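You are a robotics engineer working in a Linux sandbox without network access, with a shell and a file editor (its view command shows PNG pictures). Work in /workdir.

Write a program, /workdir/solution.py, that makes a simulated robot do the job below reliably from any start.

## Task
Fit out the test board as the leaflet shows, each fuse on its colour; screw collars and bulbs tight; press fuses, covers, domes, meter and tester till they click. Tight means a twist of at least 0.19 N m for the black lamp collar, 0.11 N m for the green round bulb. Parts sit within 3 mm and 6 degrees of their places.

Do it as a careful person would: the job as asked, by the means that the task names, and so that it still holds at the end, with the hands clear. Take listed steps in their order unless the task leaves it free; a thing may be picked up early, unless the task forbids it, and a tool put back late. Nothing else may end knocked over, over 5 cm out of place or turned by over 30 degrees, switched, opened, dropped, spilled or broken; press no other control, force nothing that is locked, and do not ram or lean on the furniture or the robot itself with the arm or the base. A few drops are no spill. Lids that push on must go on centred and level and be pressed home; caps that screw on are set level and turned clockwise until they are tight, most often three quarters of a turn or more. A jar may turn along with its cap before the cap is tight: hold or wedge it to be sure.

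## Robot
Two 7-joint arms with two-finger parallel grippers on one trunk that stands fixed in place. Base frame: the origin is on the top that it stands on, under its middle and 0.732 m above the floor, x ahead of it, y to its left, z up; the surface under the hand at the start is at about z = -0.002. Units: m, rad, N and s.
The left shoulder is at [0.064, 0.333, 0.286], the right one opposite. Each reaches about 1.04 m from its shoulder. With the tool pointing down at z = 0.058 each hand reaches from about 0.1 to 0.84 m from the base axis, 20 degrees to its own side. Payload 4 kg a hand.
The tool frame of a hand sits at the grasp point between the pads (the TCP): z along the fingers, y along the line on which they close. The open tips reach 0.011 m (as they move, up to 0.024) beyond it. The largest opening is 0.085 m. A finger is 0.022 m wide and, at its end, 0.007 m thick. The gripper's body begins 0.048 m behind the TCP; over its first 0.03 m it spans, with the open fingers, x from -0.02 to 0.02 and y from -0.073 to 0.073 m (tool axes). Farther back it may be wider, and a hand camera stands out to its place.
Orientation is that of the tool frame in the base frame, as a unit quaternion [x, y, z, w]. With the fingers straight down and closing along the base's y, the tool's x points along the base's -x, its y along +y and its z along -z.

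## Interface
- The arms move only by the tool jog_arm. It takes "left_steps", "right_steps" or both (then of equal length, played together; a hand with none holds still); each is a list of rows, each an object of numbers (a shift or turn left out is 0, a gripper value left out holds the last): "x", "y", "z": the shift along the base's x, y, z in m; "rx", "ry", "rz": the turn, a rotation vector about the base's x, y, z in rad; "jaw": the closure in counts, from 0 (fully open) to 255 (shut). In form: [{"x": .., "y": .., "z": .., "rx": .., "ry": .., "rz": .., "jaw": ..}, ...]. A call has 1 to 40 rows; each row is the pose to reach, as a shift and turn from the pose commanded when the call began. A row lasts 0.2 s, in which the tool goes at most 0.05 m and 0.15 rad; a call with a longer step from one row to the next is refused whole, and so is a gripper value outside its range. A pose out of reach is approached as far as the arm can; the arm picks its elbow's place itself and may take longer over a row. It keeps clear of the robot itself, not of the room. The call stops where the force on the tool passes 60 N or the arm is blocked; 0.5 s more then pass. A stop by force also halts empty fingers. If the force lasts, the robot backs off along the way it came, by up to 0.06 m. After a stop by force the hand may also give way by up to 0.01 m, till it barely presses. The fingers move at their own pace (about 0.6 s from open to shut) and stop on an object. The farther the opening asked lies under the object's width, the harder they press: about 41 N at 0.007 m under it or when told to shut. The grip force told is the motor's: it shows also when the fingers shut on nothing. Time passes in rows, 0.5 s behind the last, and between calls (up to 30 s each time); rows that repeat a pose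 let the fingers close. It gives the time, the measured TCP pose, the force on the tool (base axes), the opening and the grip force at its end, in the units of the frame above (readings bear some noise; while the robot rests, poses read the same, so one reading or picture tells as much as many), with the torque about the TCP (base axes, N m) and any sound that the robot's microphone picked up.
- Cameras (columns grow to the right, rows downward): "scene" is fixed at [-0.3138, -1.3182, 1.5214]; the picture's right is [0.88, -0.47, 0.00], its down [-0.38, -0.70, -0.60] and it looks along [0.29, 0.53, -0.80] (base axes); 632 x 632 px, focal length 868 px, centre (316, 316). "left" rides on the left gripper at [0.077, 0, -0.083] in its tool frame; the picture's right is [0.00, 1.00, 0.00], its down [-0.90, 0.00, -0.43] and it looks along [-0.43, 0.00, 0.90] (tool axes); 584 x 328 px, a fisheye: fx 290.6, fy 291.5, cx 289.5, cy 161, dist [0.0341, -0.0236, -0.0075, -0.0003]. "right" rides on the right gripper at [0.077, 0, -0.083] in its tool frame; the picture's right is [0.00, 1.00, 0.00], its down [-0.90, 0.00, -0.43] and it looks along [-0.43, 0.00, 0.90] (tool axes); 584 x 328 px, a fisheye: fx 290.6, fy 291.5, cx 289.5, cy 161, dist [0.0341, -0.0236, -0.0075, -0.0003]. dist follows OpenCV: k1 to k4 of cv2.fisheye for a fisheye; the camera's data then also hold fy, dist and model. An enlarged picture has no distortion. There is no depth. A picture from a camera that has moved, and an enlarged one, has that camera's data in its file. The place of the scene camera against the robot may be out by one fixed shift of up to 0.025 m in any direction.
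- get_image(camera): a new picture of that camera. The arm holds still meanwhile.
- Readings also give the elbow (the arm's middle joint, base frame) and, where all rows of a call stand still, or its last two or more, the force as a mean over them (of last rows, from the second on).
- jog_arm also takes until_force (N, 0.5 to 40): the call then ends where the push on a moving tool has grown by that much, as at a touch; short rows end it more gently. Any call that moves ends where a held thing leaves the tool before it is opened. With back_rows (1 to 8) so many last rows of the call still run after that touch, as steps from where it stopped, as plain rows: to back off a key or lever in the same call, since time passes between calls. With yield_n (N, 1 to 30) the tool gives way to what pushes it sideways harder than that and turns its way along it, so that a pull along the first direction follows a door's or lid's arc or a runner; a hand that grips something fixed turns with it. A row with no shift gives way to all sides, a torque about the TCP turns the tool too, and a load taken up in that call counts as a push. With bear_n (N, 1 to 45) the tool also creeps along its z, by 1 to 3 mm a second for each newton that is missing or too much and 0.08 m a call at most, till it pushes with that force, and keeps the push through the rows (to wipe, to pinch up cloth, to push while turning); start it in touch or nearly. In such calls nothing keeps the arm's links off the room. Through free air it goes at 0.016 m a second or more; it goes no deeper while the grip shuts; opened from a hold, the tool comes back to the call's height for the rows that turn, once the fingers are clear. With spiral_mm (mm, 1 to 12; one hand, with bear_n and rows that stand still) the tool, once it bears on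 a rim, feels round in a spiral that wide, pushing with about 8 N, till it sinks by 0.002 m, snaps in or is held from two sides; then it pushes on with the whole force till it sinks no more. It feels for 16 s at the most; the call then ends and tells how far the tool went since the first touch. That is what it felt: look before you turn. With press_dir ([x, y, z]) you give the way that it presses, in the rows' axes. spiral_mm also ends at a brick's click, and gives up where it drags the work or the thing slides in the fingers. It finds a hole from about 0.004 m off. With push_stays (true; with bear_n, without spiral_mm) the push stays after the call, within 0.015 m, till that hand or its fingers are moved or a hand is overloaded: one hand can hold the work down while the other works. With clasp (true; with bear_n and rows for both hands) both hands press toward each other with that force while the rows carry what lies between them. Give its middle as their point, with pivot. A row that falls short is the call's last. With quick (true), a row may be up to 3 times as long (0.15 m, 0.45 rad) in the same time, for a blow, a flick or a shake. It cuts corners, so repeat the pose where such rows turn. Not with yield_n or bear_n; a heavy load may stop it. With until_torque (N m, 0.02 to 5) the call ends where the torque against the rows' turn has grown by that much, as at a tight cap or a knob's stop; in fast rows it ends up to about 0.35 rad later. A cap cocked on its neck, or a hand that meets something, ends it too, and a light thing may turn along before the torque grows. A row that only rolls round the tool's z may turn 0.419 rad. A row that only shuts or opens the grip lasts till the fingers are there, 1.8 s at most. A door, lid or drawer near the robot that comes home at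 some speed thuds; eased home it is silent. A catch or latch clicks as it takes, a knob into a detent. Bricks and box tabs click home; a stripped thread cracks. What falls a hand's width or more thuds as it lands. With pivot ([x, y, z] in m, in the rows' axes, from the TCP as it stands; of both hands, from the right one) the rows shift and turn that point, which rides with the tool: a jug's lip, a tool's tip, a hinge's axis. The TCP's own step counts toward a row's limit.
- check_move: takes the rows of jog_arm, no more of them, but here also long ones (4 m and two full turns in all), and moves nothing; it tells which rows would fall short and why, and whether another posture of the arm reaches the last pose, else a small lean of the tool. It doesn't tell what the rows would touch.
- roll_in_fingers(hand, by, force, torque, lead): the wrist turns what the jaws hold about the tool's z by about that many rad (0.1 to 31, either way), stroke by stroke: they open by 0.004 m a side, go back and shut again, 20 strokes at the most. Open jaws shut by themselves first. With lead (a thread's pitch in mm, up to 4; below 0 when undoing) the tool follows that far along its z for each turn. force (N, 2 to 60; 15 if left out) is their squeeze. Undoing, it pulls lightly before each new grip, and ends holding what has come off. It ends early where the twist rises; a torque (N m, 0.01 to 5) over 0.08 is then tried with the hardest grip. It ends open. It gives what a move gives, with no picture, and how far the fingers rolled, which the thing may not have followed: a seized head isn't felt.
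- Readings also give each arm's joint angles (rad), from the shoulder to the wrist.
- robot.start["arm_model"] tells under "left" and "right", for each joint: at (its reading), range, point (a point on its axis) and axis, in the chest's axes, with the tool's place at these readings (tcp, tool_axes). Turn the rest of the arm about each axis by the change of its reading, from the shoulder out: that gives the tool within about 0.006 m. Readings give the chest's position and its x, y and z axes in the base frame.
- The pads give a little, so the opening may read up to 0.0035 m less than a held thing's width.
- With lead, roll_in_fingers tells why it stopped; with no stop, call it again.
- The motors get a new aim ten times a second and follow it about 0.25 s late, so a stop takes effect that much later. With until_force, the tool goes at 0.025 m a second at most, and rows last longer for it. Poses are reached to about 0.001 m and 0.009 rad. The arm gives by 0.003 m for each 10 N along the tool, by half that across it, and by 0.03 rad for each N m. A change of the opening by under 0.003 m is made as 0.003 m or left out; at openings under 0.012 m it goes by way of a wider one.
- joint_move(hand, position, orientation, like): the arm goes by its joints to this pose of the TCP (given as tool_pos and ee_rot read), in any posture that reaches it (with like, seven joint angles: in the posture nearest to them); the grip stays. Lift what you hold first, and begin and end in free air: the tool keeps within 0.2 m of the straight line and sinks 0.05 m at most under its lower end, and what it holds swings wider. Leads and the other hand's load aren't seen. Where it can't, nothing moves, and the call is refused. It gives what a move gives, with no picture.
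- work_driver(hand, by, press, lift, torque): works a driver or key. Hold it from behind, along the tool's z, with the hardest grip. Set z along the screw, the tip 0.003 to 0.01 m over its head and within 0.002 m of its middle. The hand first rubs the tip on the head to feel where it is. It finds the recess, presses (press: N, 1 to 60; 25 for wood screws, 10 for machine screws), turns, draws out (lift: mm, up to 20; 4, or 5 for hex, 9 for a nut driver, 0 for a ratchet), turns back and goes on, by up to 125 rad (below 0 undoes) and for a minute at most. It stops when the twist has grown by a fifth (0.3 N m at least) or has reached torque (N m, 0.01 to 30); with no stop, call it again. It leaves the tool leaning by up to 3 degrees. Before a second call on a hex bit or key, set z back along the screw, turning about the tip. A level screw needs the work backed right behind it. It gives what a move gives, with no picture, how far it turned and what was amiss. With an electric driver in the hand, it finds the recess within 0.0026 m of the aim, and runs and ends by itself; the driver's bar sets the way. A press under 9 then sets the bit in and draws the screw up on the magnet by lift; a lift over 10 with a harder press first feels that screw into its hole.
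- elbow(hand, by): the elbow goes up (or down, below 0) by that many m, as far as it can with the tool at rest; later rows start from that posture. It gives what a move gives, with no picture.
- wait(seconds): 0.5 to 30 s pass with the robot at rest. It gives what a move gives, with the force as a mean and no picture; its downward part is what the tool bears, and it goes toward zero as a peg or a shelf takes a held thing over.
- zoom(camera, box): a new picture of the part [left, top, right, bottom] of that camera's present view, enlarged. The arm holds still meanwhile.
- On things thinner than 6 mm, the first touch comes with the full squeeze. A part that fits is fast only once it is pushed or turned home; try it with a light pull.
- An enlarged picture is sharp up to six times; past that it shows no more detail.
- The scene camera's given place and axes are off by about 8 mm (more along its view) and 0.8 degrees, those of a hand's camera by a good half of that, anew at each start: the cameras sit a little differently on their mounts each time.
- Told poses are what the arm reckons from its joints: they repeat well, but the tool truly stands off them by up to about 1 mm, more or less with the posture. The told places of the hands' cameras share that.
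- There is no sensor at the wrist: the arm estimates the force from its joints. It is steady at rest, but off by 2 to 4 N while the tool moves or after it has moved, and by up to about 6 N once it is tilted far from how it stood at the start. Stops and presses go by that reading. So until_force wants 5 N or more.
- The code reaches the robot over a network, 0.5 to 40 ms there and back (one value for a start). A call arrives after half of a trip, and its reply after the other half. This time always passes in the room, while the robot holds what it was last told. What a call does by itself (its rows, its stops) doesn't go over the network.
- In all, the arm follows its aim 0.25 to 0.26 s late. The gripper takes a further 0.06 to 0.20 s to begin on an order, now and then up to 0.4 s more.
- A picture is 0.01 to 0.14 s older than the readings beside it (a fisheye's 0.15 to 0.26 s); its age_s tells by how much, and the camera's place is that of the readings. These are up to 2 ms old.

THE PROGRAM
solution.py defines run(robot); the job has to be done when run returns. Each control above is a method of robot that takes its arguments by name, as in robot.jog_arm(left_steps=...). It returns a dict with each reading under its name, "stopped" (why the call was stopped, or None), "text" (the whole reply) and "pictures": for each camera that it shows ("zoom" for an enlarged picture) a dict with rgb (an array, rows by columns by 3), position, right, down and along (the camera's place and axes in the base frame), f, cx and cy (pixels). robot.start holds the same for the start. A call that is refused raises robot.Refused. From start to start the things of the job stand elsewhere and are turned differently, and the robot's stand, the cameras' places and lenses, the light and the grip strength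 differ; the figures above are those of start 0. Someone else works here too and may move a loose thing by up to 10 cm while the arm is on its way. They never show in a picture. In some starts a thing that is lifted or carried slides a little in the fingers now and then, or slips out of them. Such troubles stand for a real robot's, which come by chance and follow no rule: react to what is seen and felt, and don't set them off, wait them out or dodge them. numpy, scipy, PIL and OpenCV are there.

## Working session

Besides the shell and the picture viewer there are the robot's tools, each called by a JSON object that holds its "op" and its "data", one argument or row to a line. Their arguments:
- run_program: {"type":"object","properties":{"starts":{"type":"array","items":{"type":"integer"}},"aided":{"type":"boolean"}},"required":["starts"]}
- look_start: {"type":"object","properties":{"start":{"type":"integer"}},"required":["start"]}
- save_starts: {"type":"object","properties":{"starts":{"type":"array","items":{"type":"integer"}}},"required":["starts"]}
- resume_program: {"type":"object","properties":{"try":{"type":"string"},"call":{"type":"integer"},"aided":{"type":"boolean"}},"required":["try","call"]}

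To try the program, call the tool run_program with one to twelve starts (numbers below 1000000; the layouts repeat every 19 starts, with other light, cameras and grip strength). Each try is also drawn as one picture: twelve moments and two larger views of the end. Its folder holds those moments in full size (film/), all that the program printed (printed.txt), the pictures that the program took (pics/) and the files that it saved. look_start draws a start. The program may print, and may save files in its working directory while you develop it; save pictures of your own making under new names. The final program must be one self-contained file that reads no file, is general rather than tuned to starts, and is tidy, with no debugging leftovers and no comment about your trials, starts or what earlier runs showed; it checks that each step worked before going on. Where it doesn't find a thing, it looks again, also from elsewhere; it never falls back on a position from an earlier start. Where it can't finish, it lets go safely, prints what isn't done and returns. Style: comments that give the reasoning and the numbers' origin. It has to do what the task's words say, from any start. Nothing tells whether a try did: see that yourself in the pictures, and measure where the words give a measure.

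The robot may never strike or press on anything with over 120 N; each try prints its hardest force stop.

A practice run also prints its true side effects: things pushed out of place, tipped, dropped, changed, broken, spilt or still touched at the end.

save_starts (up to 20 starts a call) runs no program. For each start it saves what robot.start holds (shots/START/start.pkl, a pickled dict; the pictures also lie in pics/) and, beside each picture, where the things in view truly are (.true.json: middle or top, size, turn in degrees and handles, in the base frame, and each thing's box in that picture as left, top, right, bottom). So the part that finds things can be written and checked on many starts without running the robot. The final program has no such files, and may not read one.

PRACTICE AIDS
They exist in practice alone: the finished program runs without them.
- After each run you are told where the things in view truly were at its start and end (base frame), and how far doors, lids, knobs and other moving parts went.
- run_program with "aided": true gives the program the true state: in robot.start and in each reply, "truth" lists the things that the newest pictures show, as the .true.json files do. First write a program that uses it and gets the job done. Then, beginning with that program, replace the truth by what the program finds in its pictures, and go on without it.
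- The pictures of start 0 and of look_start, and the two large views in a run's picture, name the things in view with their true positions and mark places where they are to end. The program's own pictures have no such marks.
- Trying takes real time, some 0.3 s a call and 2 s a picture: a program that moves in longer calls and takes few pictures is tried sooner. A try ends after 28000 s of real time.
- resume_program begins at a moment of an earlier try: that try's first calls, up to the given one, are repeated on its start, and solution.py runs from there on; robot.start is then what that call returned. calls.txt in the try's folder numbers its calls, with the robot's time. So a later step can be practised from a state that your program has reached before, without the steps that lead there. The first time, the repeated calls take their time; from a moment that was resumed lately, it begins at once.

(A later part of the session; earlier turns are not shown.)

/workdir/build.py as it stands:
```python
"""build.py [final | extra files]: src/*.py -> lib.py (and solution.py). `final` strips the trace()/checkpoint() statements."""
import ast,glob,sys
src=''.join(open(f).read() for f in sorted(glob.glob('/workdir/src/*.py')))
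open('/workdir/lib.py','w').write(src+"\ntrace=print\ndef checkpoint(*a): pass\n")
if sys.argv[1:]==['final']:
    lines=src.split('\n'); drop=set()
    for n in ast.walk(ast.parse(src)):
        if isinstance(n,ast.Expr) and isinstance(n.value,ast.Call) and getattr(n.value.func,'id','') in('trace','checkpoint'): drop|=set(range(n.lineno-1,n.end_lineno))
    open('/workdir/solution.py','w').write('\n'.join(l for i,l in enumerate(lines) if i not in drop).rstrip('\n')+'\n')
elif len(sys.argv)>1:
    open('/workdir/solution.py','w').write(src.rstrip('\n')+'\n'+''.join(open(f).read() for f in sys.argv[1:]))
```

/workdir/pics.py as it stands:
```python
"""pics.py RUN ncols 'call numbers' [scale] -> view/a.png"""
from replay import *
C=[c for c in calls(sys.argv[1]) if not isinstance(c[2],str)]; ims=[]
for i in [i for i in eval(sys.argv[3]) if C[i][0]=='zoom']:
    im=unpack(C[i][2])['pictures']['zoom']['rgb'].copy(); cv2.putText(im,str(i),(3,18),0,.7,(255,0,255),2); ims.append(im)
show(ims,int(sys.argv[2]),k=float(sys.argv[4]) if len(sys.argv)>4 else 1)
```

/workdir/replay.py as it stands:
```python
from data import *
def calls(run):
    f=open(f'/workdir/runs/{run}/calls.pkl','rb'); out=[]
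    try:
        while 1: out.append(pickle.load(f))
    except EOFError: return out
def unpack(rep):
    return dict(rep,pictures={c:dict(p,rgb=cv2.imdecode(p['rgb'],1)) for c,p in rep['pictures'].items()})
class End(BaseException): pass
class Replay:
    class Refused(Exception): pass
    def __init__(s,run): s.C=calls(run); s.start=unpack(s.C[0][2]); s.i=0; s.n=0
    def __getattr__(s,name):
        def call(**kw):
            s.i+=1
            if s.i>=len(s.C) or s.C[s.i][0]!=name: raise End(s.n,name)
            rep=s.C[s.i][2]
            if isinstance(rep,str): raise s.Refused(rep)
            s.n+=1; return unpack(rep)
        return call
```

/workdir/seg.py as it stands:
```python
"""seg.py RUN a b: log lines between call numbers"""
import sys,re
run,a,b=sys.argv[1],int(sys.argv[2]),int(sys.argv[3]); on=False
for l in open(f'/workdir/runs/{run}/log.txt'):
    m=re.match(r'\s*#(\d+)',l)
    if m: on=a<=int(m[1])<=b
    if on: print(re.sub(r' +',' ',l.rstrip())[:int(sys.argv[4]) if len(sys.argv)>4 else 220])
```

```bash
cd /workdir && python3 seg.py 034_start208 338 376 170 | grep -v "identify" | head -70
```

```text
 #338 608.4 jog_arm l {'bear_n': 22, 'rows': 10, 'dz': 0.0} [ 394.5 -102.6 68.9] F [-3.6, 7.0, 19.6] Tz -0.07 w 46.0 37.8
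 #339 610.9 jog_arm l {'bear_n': 32, 'rows': 10, 'dz': 0.0} [ 394.6 -102.6 68.7] F [-6.1, 10.1, 31.1] Tz 0.05 w 46.0 38.1
 #340 613.4 jog_arm l {'bear_n': 6, 'rows': 10, 'dz': 0.0} [ 394.5 -102.6 68.7] F [-0.6, 3.7, 4.6] Tz -0.06 w 46.0 38.1
 #341 615.0 jog_arm l {'rows': 2, 'dz': 0.0} [ 394.4 -102.5 68.8] F [1.8, 1.5, 1.3] Tz 0.02 w 54.7 0.2
 #342 616.5 jog_arm l {'rows': 5, 'dz': 70.0} [ 395.6 -102.5 135.6] F [1.2, 3.0, -0.5] Tz -0.07 w 54.7 0.1
 #343 617.8 jog_arm l {'rows': 2, 'dz': 0.0} [ 395.6 -102.5 135.4] F [1.3, 3.1, -0.5] Tz -0.09 w 0.0 30.9
 #344 618.9 jog_arm l {'rows': 3, 'dz': -22.6} [ 396.3 -102.1 113. ] F [1.5, 1.8, 1.0] Tz -0.06 w 0.0 30.6
 #345 620.8 jog_arm l {'until_force': 8.0, 'rows': 7, 'dz': -25.0} [ 397. -102.6 91.4] F [0.4, 2.4, 6.1] Tz 0.09 w 0.0 27.9
 #346 623.3 jog_arm l {'bear_n': 30, 'rows': 10, 'dz': 0.0} [ 399.5 -103.7 88.5] F [-1.9, 8.2, 29.9] Tz 0.13 w 0.0 28.1
 #347 625.8 jog_arm l {'bear_n': 40, 'rows': 10, 'dz': 0.0} [ 399.5 -103.7 88.4] F [-6.1, 12.1, 40.8] Tz 0.18 w 0.0 27.7
 #348 628.3 jog_arm l {'bear_n': 45, 'rows': 10, 'dz': 0.0} [ 399.4 -103.6 88.3] F [-7.0, 13.3, 44.2] Tz 0.17 w 0.0 27.6
 #349 629.8 jog_arm l {'rows': 5, 'dz': -2.1} [ 399.4 -103.6 88.3] F [-7.9, 14.4, 47.7] Tz 0.17 w 0.0 28.0
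 #350 632.3 jog_arm l {'bear_n': 6, 'rows': 10, 'dz': 0.0} [ 399.4 -103.2 88.7] F [2.7, 1.9, 6.6] Tz 0.07 w 0.0 30.7
 #351 633.8 jog_arm l {'rows': 5, 'dz': 70.0} [ 396.5 -101.9 155.5] F [1.3, 1.0, -0.6] Tz -0.12 w 0.0 30.7
SETBACK the tester does not sit as it should
CHECKPOINT 351 cpu 57 real 862
hunt 0 [104. 55. 0.] ['tester']
 #352 635.2 joint_move l {} [ 398.5 -100.7 205.3] F [0.3, 1.5, -0.8] Tz -0.07 w 0.0 31.1
 #353 639.0 joint_move l {} [505. 481.5 319.3] F [0.4, 1.6, 0.7] Tz -0.07 w 0.0 30.7
 #354 642.8 joint_move l {} [ 60.1 699.7 405.7] F [2.0, 1.2, 1.4] Tz 0.1 w 0.0 31.1
 #355 647.2 joint_move r {} [ 361.2 -466.2 400.7] F [-1.2, -0.6, 1.3] Tz -0.17 w 16.3 0.0
 #356 651.6 joint_move r {} [ 298.1 -106.7 414.8] F [-0.8, -1.5, 2.4] Tz -0.1 w 16.3 0.1
 #357 zoom r
 #358 zoom r
FOUND tester [ 394.7 -103.58 41.83] 5 True
== tester right lean 0 cost 0.65 0.05 to [52. 50.]
 #359 669.1 jog_arm r {'rows': 2, 'dz': 0.0} [ 298.3 -106.4 414.8] F [-0.6, -2.0, 2.9] Tz 0.01 w 55.1 0.0
 #360 673.1 joint_move r {} [ 396.3 -104.9 135.6] F [0.7, -0.2, 1.5] Tz -0.25 w 55.1 0.1
 #361 zoom r
 #362 zoom r
 settle 0.86 [ 395.57 -104.45 43.33]
 #363 675.6 jog_arm r {'until_force': 8.0, 'rows': 9, 'dz': -33.5} [ 396.6 -105.1 101.8] F [1.0, 0.9, -0.1] Tz -0.18 w 55.1 0.0
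 #364 zoom r
 settle 0.9 [ 395.56 -104.39 43.28]
 #365 678.3 jog_arm r {'until_force': 8.0, 'rows': 10, 'dz': -35.0} [ 396.5 -105.1 66.8] F [-0.3, -1.4, 2.4] Tz -0.08 w 55.1 0.1
 #366 680.1 jog_arm r {'rows': 2, 'dz': 0.0} [ 396.7 -104.3 67.2] F [0.2, 1.0, 0.3] Tz 0.0 w 46.0 37.5
 #367 681.6 jog_arm r {'rows': 5, 'dz': 70.0} [ 396.1 -104.8 137.2] F [-0.4, -0.7, -0.1] Tz -0.16 w 46.0 38.0
 #368 682.5 joint_move r {} [ 393.9 -103.4 133.9] F [-0.1, -0.5, -0.9] Tz -0.13 w 46.0 37.9
 #369 zoom r
 in hand 0.9 [ 0.7 -0.64 -0.48 2.82 35.91 -0.53]
 board 0.93 [-0.74 0.02 0.42]
 #370 684.0 jog_arm r {'rows': 4, 'dz': -45.1} [ 394. -103.6 88.4] F [-0.1, 0.3, -0.3] Tz -0.09 w 46.0 37.6
 #371 zoom r
 in hand 0.91 [ 1.5 -0.04 -1.08 2.95 7.76 0.6 ]
 board 0.94 [-0.41 0.08 0.38]
 #372 685.7 jog_arm r {'until_force': 8.0, 'rows': 8, 'dz': -25.4} [ 394.8 -103.6 76.5] F [0.2, 1.8, -3.5] Tz -0.23 w 46.0 37.5 stopped in row 5 (right hand): touch
 lowered [-0.11 -0.27 11.27]
 #373 688.2 jog_arm r {'bear_n': 22, 'rows': 10, 'dz': 0.0} [ 394.8 -103.4 69.7] F [-5.2, -5.7, 21.9] Tz -0.07 w 46.0 37.4
 #374 690.7 jog_arm r {'bear_n': 32, 'rows': 10, 'dz': 0.0} [ 394.7 -103.3 64.9] F [-5.1, -5.3, 33.0] Tz 0.04 w 46.0 37.8 heard: snap
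 #375 693.2 jog_arm r {'bear_n': 6, 'rows': 10, 'dz': 0.0} [ 394.7 -103.3 64.8] F [0.0, 1.1, 6.3] Tz -0.12 w 46.0 37.5
 #376 694.8 jog_arm r {'rows': 2, 'dz': 0.0} [ 394.7 -103.3 64.7] F [-0.2, 2.7, 0.7] Tz -0.13 w 54.7 0.0
```

```bash
cd /workdir && python3 seg.py 034_start202 398 448 170 | grep -v "identify" | head -90; python3 pics.py 034_start202 4 "range(398,449)" 0.55
```

```text
 #398 775.7 joint_move r {} [ 388.9 -291.9 125.6] F [-0.5, -0.6, 1.9] Tz -0.12 w 44.0 36.2
 #399 zoom r
 in hand 0.81 [ 1.08 -0.16 -0.37 1.63 0.86 -1.66]
 board 0.74 [0.97 0.46 0.68]
 #400 777.3 jog_arm r {'rows': 4, 'dz': -34.1} [ 390.1 -291.6 91.3] F [-0.2, 0.6, 1.5] Tz 0.14 w 44.0 37.0
 #401 zoom r
 in hand 0.82 [ 0.74 -0.23 -0.17 1.57 2.99 -1.38]
 board 0.68 [1.3 0.66 0.23]
 #402 779.6 jog_arm r {'until_force': 8.0, 'rows': 10, 'dz': -37.6} [ 392. -291.1 65.8] F [-0.2, 0.2, 1.2] Tz 0.12 w 44.0 37.0 stopped in row 8 (right hand): touch
 lowered [ 1.74 -0.04 10.06]
 #403 781.0 jog_arm r {'rows': 4, 'dz': 24.9} [ 390.2 -291.4 90.5] F [-1.4, -0.1, -0.1] Tz -0.14 w 44.0 36.7
 #404 zoom r
 in hand 0.81 [ -2.56 -0.25 0.25 0.67 191.34 -1.41]
 board 0.69 [ 1.25 0.71 -0.06]
 #405 783.3 jog_arm r {'until_force': 8.0, 'rows': 10, 'dz': -37.2} [ 389.6 -291.1 65.7] F [-0.7, 1.1, 0.6] Tz -0.05 w 44.0 36.5 stopped in row 8 (right hand): touch
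 lowered [ 0.98 -0.03 10.15]
 #406 784.6 jog_arm r {'rows': 4, 'dz': 24.9} [ 388.7 -291.7 90.9] F [-2.2, -0.3, -0.4] Tz -0.07 w 44.0 36.4
 #407 zoom r
 in hand 0.86 [ -5.02 -0.27 1.03 -0.58 350.93 -1.52]
 board 0.66 [1.07 0.65 0.13]
 #408 786.9 jog_arm r {'until_force': 8.0, 'rows': 10, 'dz': -37.2} [ 386.9 -291.3 65.6] F [-0.8, 2.1, 0.5] Tz -0.15 w 44.0 36.9 stopped in row 8 (right hand): touch
 lowered [ 0.05 -0.1 10.24]
 #409 788.3 jog_arm r {'rows': 4, 'dz': 24.8} [ 386.6 -291.2 90.4] F [-2.4, 0.9, -0.2] Tz -0.22 w 44.0 37.4
 #410 zoom r
 in hand 0.91 [ -8.07 -0.32 2.57 -2.25 531.95 -1.34]
 board 0.68 [ 0.62 0.85 -0.06]
 #411 790.2 jog_arm r {'until_force': 8.0, 'rows': 10, 'dz': -38.2} [ 384.5 -291.3 66.7] F [-3.8, 2.8, 2.9] Tz -0.14 w 44.0 36.1 right hand out of reach, approached as fa
 lowered [ 1.31 -0.17 12.57]
 #412 796.0 jog_arm r {'rows': 3, 'dz': 22.4} [ 385.9 -291. 89.2] F [-2.5, 0.1, 0.5] Tz 0.03 w 44.0 36.3
 #413 zoom r
 in hand 0.87 [ -8.69 -0.28 2.98 -3.08 583.8 -1.39]
 board 0.73 [ 0.35 0.59 -0.13]
 #414 797.0 jog_arm r {'until_force': 8.0, 'rows': 10, 'dz': -37.4} [ 385.9 -291.1 89.3] F [-2.4, 0.2, 0.6] Tz 0.03 w 44.0 36.2 right hand out of reach, approached as far
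 lowered [ 2.36 0.48 35.55]
 #415 797.7 jog_arm r {'rows': 3, 'dz': -0.6} [ 385.9 -291. 89.3] F [-2.4, 0.1, 0.6] Tz 0.05 w 44.0 37.0 right hand out of reach, approached as far as the arm can: row 1 
SETBACK the lamp collar does not go in
CHECKPOINT 415 cpu 78 real 1090
 #416 798.7 jog_arm r {'rows': 2, 'dz': 0.0} [ 385.9 -291. 89.3] F [-2.4, 0.2, 0.5] Tz 0.03 w 44.0 36.3
 #417 800.2 jog_arm r {'rows': 5, 'dz': 70.0} [ 386.4 -290.7 160.2] F [-1.7, 1.6, -0.1] Tz -0.34 w 44.0 37.1
== lamp collar right lean 24 cost 0 1.49 to None
 #418 805.6 joint_move r {} [ 402.2 -288.1 201.2] F [-1.8, 0.7, 1.6] Tz -0.18 w 44.0 37.3
 # joint_move REFUSED it found no way there; nothing moved
 #419 809.2 joint_move r {} [ 545. -320.7 241.9] F [-3.5, 1.6, 2.5] Tz -0.25 w 44.0 36.7
 # joint_move REFUSED it found no way there; nothing moved
 #420 811.4 joint_move r {} [ 574.7 -320.3 245.6] F [-4.3, -0.1, 2.5] Tz -0.09 w 44.0 36.7
 #421 813.6 joint_move r {} [ 566.2 -318.8 232.2] F [-3.7, 1.8, 3.2] Tz -0.25 w 44.0 36.3
 #422 822.2 joint_move r {} [ 400.1 -591.9 149.5] F [-1.7, 1.5, 0.0] Tz -0.08 w 44.0 37.3
 #423 823.4 joint_move r {} [ 400.2 -592. 99.8] F [-1.7, 1.6, -0.4] Tz 0.08 w 44.0 36.6
 #424 zoom r
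 in hand 0.91 [ -8.67 -0.33 2.74 -1.61 586.54 -1.29]
 #425 824.9 jog_arm r {'rows': 4, 'dz': -39.8} [ 400.2 -591.9 59.7] F [-1.7, -0.1, 0.0] Tz 0.07 w 44.0 37.1
 #426 827.2 jog_arm r {'until_force': 8.0, 'rows': 9, 'dz': -31.0} [ 400.5 -592.2 29.5] F [-1.3, 1.9, 1.1] Tz 0.03 w 44.0 36.6
 #427 828.4 jog_arm r {'rows': 2, 'dz': 0.0} [ 400.5 -592.2 29.5] F [-1.5, 2.2, 1.4] Tz 0.04 w 53.6 0.1
 #428 829.9 jog_arm r {'rows': 5, 'dz': 70.0} [ 400.4 -591.4 98.8] F [-1.5, 1.5, 0.4] Tz -0.1 w 53.6 0.0
 #429 zoom r
 #430 zoom r
FOUND lamp collar [ 400.43 -599.35 6.06] 0 False
CHECKPOINT 430 cpu 81 real 1135
== lamp collar right lean 0 cost 0.01 0.17 to [ 52. -138.]
 #431 831.9 jog_arm r {'rows': 2, 'dz': 0.0} [ 400.4 -591.3 98.6] F [-1.6, 1.5, 0.5] Tz -0.11 w 53.6 0.1
 #432 837.9 joint_move r {} [ 400.3 -599.5 100.5] F [-1.2, 1.0, 2.2] Tz -0.08 w 53.6 0.1
 #433 zoom r
 #434 zoom r
 settle 0.86 [ 400.6 -599.76 5.86]
 #435 840.8 jog_arm r {'until_force': 8.0, 'rows': 10, 'dz': -35.2} [ 401.2 -599.9 65. ] F [0.8, 0.5, 1.1] Tz 0.07 w 53.6 0.1
 #436 zoom r
 settle 0.83 [ 400.45 -599.97 5.69]
 #437 843.5 jog_arm r {'until_force': 8.0, 'rows': 10, 'dz': -35.2} [ 400.9 -599.6 30.5] F [-0.3, 0.0, 1.2] Tz 0.01 w 53.6 0.0
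 #438 844.8 jog_arm r {'rows': 2, 'dz': 0.0} [ 400.7 -599.8 30.5] F [-1.8, 0.5, 0.8] Tz -0.05 w 42.8 36.8
 #439 846.4 jog_arm r {'rows': 5, 'dz': 70.0} [ 400.8 -599.7 99.9] F [-0.4, 2.1, -1.0] Tz 0.0 w 42.8 37.1
 #440 849.1 joint_move r {} [ 386.6 -291.9 124.9] F [-0.7, 0.1, 0.1] Tz -0.13 w 42.8 36.5
 #441 zoom r
 in hand 0.83 [ 0.32 -0.13 0.05 -3.27 2.04 2.28]
 board 0.74 [1.21 0.83 0.23]
 #442 850.7 jog_arm r {'rows': 4, 'dz': -34.8} [ 387.5 -291. 90.2] F [-1.0, 0.5, 0.6] Tz 0.03 w 42.8 37.0
 #443 zoom r
 in hand 0.81 [ 0.25 -0.24 0.08 -5.41 2.07 1.97]
 board 0.65 [0.9 0.64 0.15]
 #444 853.3 jog_arm r {'until_force': 8.0, 'rows': 10, 'dz': -37.1} [ 387.1 -291. 58.5] F [-1.2, 1.0, 1.2] Tz 0.1 w 42.8 36.5 stopped in row 9 (right hand): touch
 lowered [-0.03 0.1 3.69]
 #445 911.8 roll_in_fingers r {'by': 20, 'force': 20, 'torque': 0.54, 'lead': 2} [ 387.3 -290.3 54.5] F [-1.9, 0.2, 0.8] Tz 0.05 w 63.6 0.0 fingers rolled: 12.706 | strok
 #446 912.7 jog_arm r {'rows': 2, 'dz': 0.0} [ 387.2 -290.3 54.4] F [-1.9, 0.1, 0.8] Tz 0.06 w 63.6 0.1
 #447 914.3 jog_arm r {'rows': 5, 'dz': 70.0} [ 386.3 -291. 125.3] F [-1.0, 1.3, 0.9] Tz -0.16 w 63.6 0.0
 #448 zoom r
 board 0.66 [ 0.52 0.46 -0.53]
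 inspect 0.8 [ 0.19 0.21 -0.26 22.62 -21.74 -1.81]
CHECKPOINT 448 cpu 83 real 1250
== bulb right lean 63 cost 2.33 4.15 to [ 52. -52.]
```

View /workdir/view/a.png

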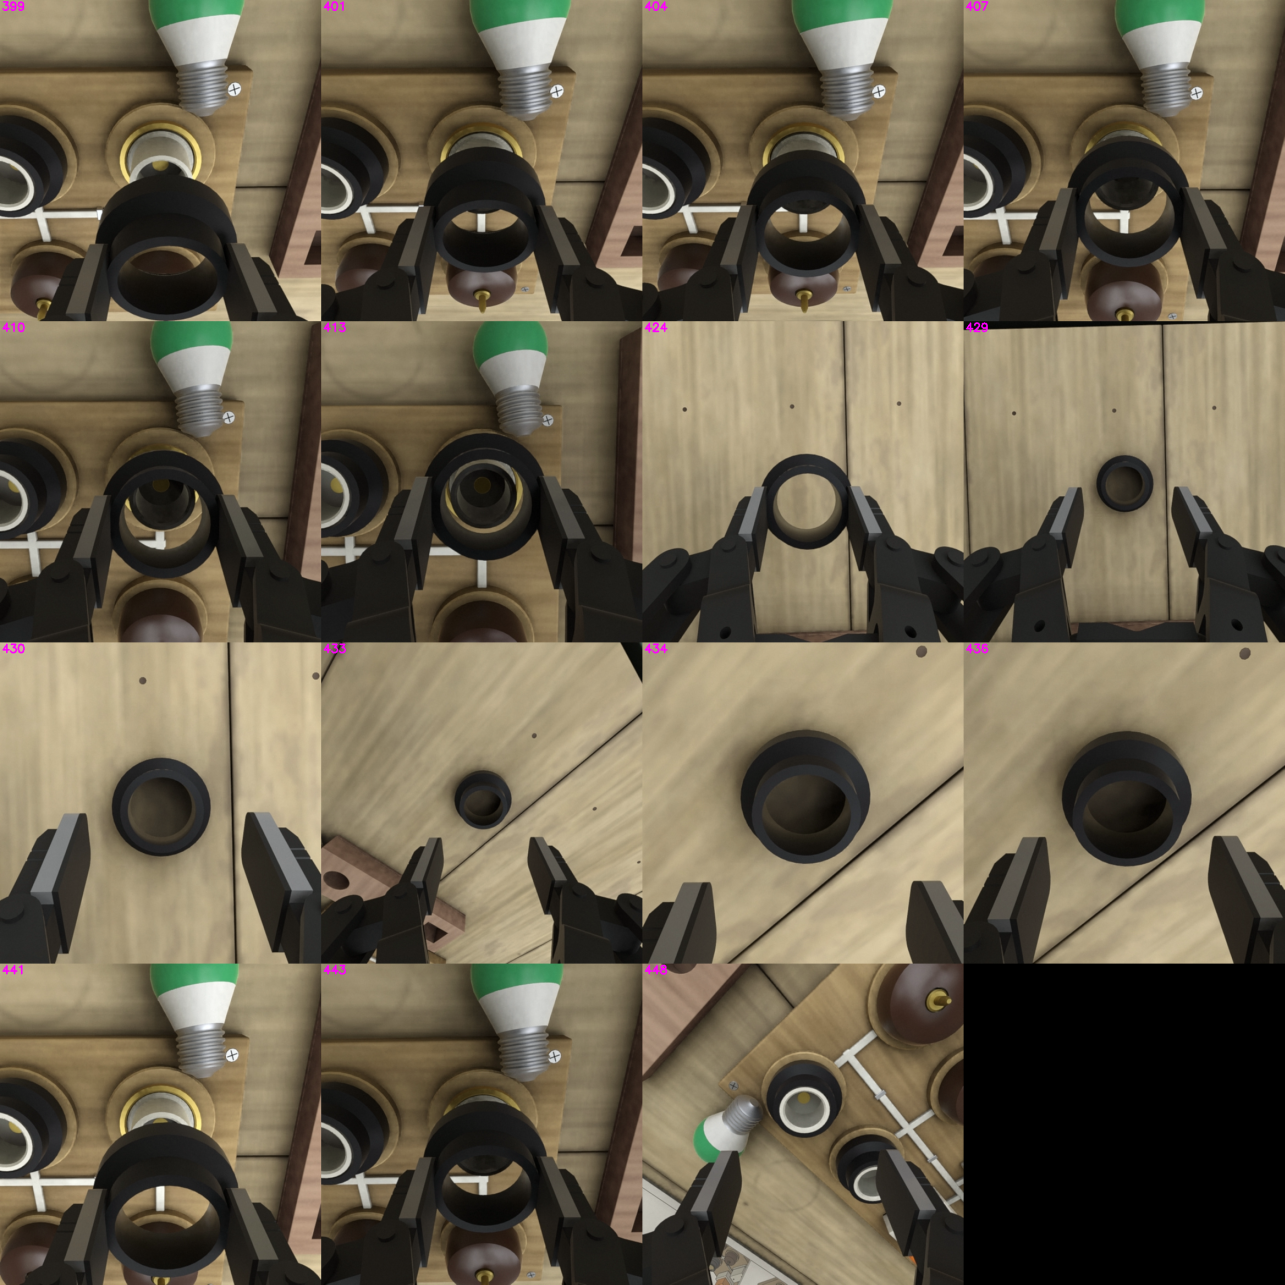

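```bash
cd /workdir && cat exp/mk.py exp/goon.py; python3 exp/mk.py 034_start209 420 exp/goon.py; grep -n "^ *42[0-3]\b" runs/034_start209/calls.txt | cut -c1-150; grep -c REFUSED runs/034_start209/log.txt
```

```text
"""mk.py RUN N FILE [code]: dev solution that runs FILE's _run with SNAP = that checkpoint"""
import sys,pickle,os
S=pickle.load(open(f'/workdir/runs/{sys.argv[1]}/snap.pkl','rb'))[int(sys.argv[2])]
open('/tmp/snap.py','w').write('\nSNAP=%r\n%s\n'%(pickle.dumps(S),'\n'.join(sys.argv[4:])))
os.system('cd /workdir; python3 build.py exp/spy.py /tmp/snap.py '+sys.argv[3])


def _run(robot):
    world,steps=restore(robot,_pickle.loads(SNAP))
    exec(PREP)
    try:
        for step in world.steps:
            if not all(s.done for s in step): fit_out(world, step)
    except (Setback, robot.Refused) as setback:
        print(f"Giving up: {setback}")
    withdraw(world)
    print([seat.kind.name for step in world.steps for seat in step if not seat.done])
420:420 887.1 s zoom
421:421 889.4 s jog_arm
422:422 893.9 s joint_move
423:423 893.9 s zoom
0
```

```bash
cd /workdir && python3 exp/mk.py 034_start209 420 exp/goon.py "PREP=''" && python3 -c "import solution"
```

```text
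(no output)
```

{"op": "resume_program", "data": {
  "try": "034_start209",
  "call": 420
}}

```text
start 209: the program ran to its end; ended at 1135 s after 97 calls; force stops 0; side effects: none; picture: runs/035_start209/film.png
truly, at the start (base frame, m): porcelain tumbler switch middle [0.432, 0.023, 0.016], turned -7.0 degrees; porcelain lamp holder middle [0.081, -0.424, 0.011], turned -74.0 degrees; porcelain tumbler switch middle [0.257, -0.05, 0.016], turned 76.0 degrees; porcelain lamp holder middle [0.141, -0.833, 0.011], turned 19.0 degrees; red cartridge fuse middle [0.033, -0.132, 0.007], turned 97.0 degrees; yellow cartridge fuse middle [0.175, -0.092, 0.007], turned 133.0 degrees; blue cartridge fuse middle [0.024, -0.086, 0.007], turned 94.0 degrees; porcelain fuse cover middle [0.426, -0.315, 0.012], turned -91.0 degrees; porcelain fuse cover middle [0.528, -0.155, 0.012], turned 41.0 degrees; porcelain fuse cover middle [0.099, 0.087, 0.012], turned 114.0 degrees; brown switch dome middle [0.279, 0.039, 0.009], turned 41.0 degrees; brown switch dome middle [0.341, -0.748, 0.009], turned 118.0 degrees; square volt meter middle [0.589, -0.045, 0.012], turned -169.0 degrees; orange socket tester middle [0.264, -0.844, 0.018], turned -110.0 degrees; black lamp collar middle [0.152, -0.67, 0.011], turned 49.0 degrees; black lamp collar middle [0.496, -0.751, 0.011], turned -15.0 degrees
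truly, at the end (base frame, m): porcelain tumbler switch middle [0.219, -0.405, 0.04], turned -89.0 degrees; porcelain lamp holder middle [0.324, -0.489, 0.035], turned -31.0 degrees; porcelain tumbler switch middle [0.22, -0.492, 0.04], turned -89.0 degrees; porcelain lamp holder middle [0.323, -0.404, 0.035], turned 80.0 degrees; yellow cartridge fuse middle [0.217, -0.261, 0.033], turned -89.0 degrees; porcelain fuse cover middle [0.216, -0.203, 0.036], turned -89.0 degrees; porcelain fuse cover middle [0.217, -0.261, 0.036], turned -89.0 degrees; porcelain fuse cover middle [0.218, -0.319, 0.036], turned 91.0 degrees; brown switch dome middle [0.22, -0.491, 0.033], turned -62.0 degrees; brown switch dome middle [0.219, -0.405, 0.033], turned 114.0 degrees; square volt meter middle [0.32, -0.216, 0.03], turned -89.0 degrees; black lamp collar middle [0.324, -0.489, 0.035], turned 91.0 degrees; black lamp collar middle [0.323, -0.403, 0.035], turned 10.0 degrees; green round bulb middle [0.324, -0.489, 0.063], turned 175.0 degrees; green round bulb middle [0.323, -0.403, 0.063], turned 51.0 degrees
Trying again: the bulb does not sit in the fingers as it should
Trying again: the bulb does not sit in the fingers as it should
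[]
```

```bash
cd /workdir && ALL=1 python3 brief.py '035*'; sed 's/  */ /g' runs/035_start209/log.txt | grep -v identify | sed -n 22,52p | cut -c1-150
```

```text
035_start209:
0 bulb R 9 1.37 0.55 to [ 52 -52.]........ s96 s94 h56 !bulb does not sit in fingers as it should
#16 bulb R 9 0 0.49 to [ 52 -138.] h55 !bulb does not sit in fingers as it should
#19 bulb R 9 0 2.0 to None.. h64. +bul0
#28 bulb R 63 2.7 3.39 to [ 52 -52.] s77 s87 h84 b84 h82 b89 z6.08 b79 b76 roll9.46T b77 i93
#62 bulb R 63 0.84 3.31 to [ 52 -138.] s87 s89 REF h82 b78 h83 b75 z6.62 b76 b75 roll9.634T b72 i93 !cpu 11 real 1082
 #16 908.6 jog_arm r {'rows': 2, 'dz': 0.0} [ 320.9 -401.5 158.6] F [-1.0, 1.4, -0.3] Tz 0.04 w 44.9 41.7 
== bulb right lean 9 cost 0 0.49 to [ 52. -138.]
 #17 911.6 joint_move r {} [ 321. -488.4 159.8] F [1.9, 1.3, -1.2] Tz -0.09 w 44.9 41.8 
 #18 zoom r
 in hand 0.55 [ 1.8 0.2 1.15 -1.94 -114.1 -1.36]
SETBACK the bulb does not sit in the fingers as it should
CHECKPOINT 18 cpu 5 real 857
 #19 913.2 jog_arm r {'rows': 2, 'dz': 0.0} [ 321. -488.3 159.8] F [2.1, 1.3, -1.3] Tz -0.08 w 44.9 42.0 
== bulb right lean 9 cost 0 2.0 to None
 #20 918.2 joint_move r {} [ 111.3 -759. 117.6] F [1.9, 0.4, 0.5] Tz 0.18 w 44.9 41.2 
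 #21 zoom r
 #22 zoom r
 in hand 0.64 [ 0.5 -0.36 -0.32 -1.52 0.27 -0.86]
 #23 920.8 jog_arm r {'rows': 4, 'dz': -40.0} [ 111.7 -758.5 77.9] F [-0.2, 1.6, 2.4] Tz 0.06 w 44.9 41.8 
 #24 922.7 jog_arm r {'until_force': 8.0, 'rows': 9, 'dz': -31.0} [ 111.7 -759.1 58.8] F [1.4, 0.0, 4.2] Tz -0.01 w 44.9 41.6 stopped in row 7 (right 
 #25 923.8 jog_arm r {'rows': 2, 'dz': 0.0} [ 111.7 -759.1 58.7] F [1.6, -0.2, 3.8] Tz 0.0 w 55.4 0.1 
 #26 925.3 jog_arm r {'rows': 5, 'dz': 70.0} [ 112. -758.9 129.1] F [0.2, 1.5, 2.5] Tz 0.13 w 55.4 0.0 
 #27 zoom r
 #28 zoom r
FOUND bulb [ 129.38 -758.72 15.41] 77 False
CHECKPOINT 28 cpu 8 real 877
== bulb right lean 63 cost 2.7 3.39 to [ 52. -52.]
 #29 927.2 jog_arm r {'rows': 2, 'dz': 0.0} [ 112. -758.9 128.9] F [0.1, 1.4, 2.5] Tz 0.12 w 55.4 0.1 
 #30 933.9 joint_move r {} [ 33.5 -547.2 102.9] F [0.8, 2.5, 0.4] Tz -0.27 w 55.4 0.2 
 #31 zoom r
 #32 zoom r
 settle 0.77 [ 48.08 -557.75 15.58]
 #33 936.7 jog_arm r {'until_force': 8.0, 'rows': 10, 'dz': -35.4} [ 32.9 -546.6 67.6] F [1.3, 2.9, 0.5] Tz -0.1 w 55.4 0.1 
 #34 zoom r
 settle 0.87 [ 49.03 -557.76 14.84]
 #35 939.3 jog_arm r {'until_force': 8.0, 'rows': 10, 'dz': -35.8} [ 32.5 -547.5 31.2] F [0.1, 0.8, 2.6] Tz 0.08 w 55.4 0.0 
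```

```bash
cd /workdir && python3 build.py exp/spy.py && python3 -c "import solution" && rm -rf /tmp/src_036 && cp -r src /tmp/src_036
```

```text
(no output)
```

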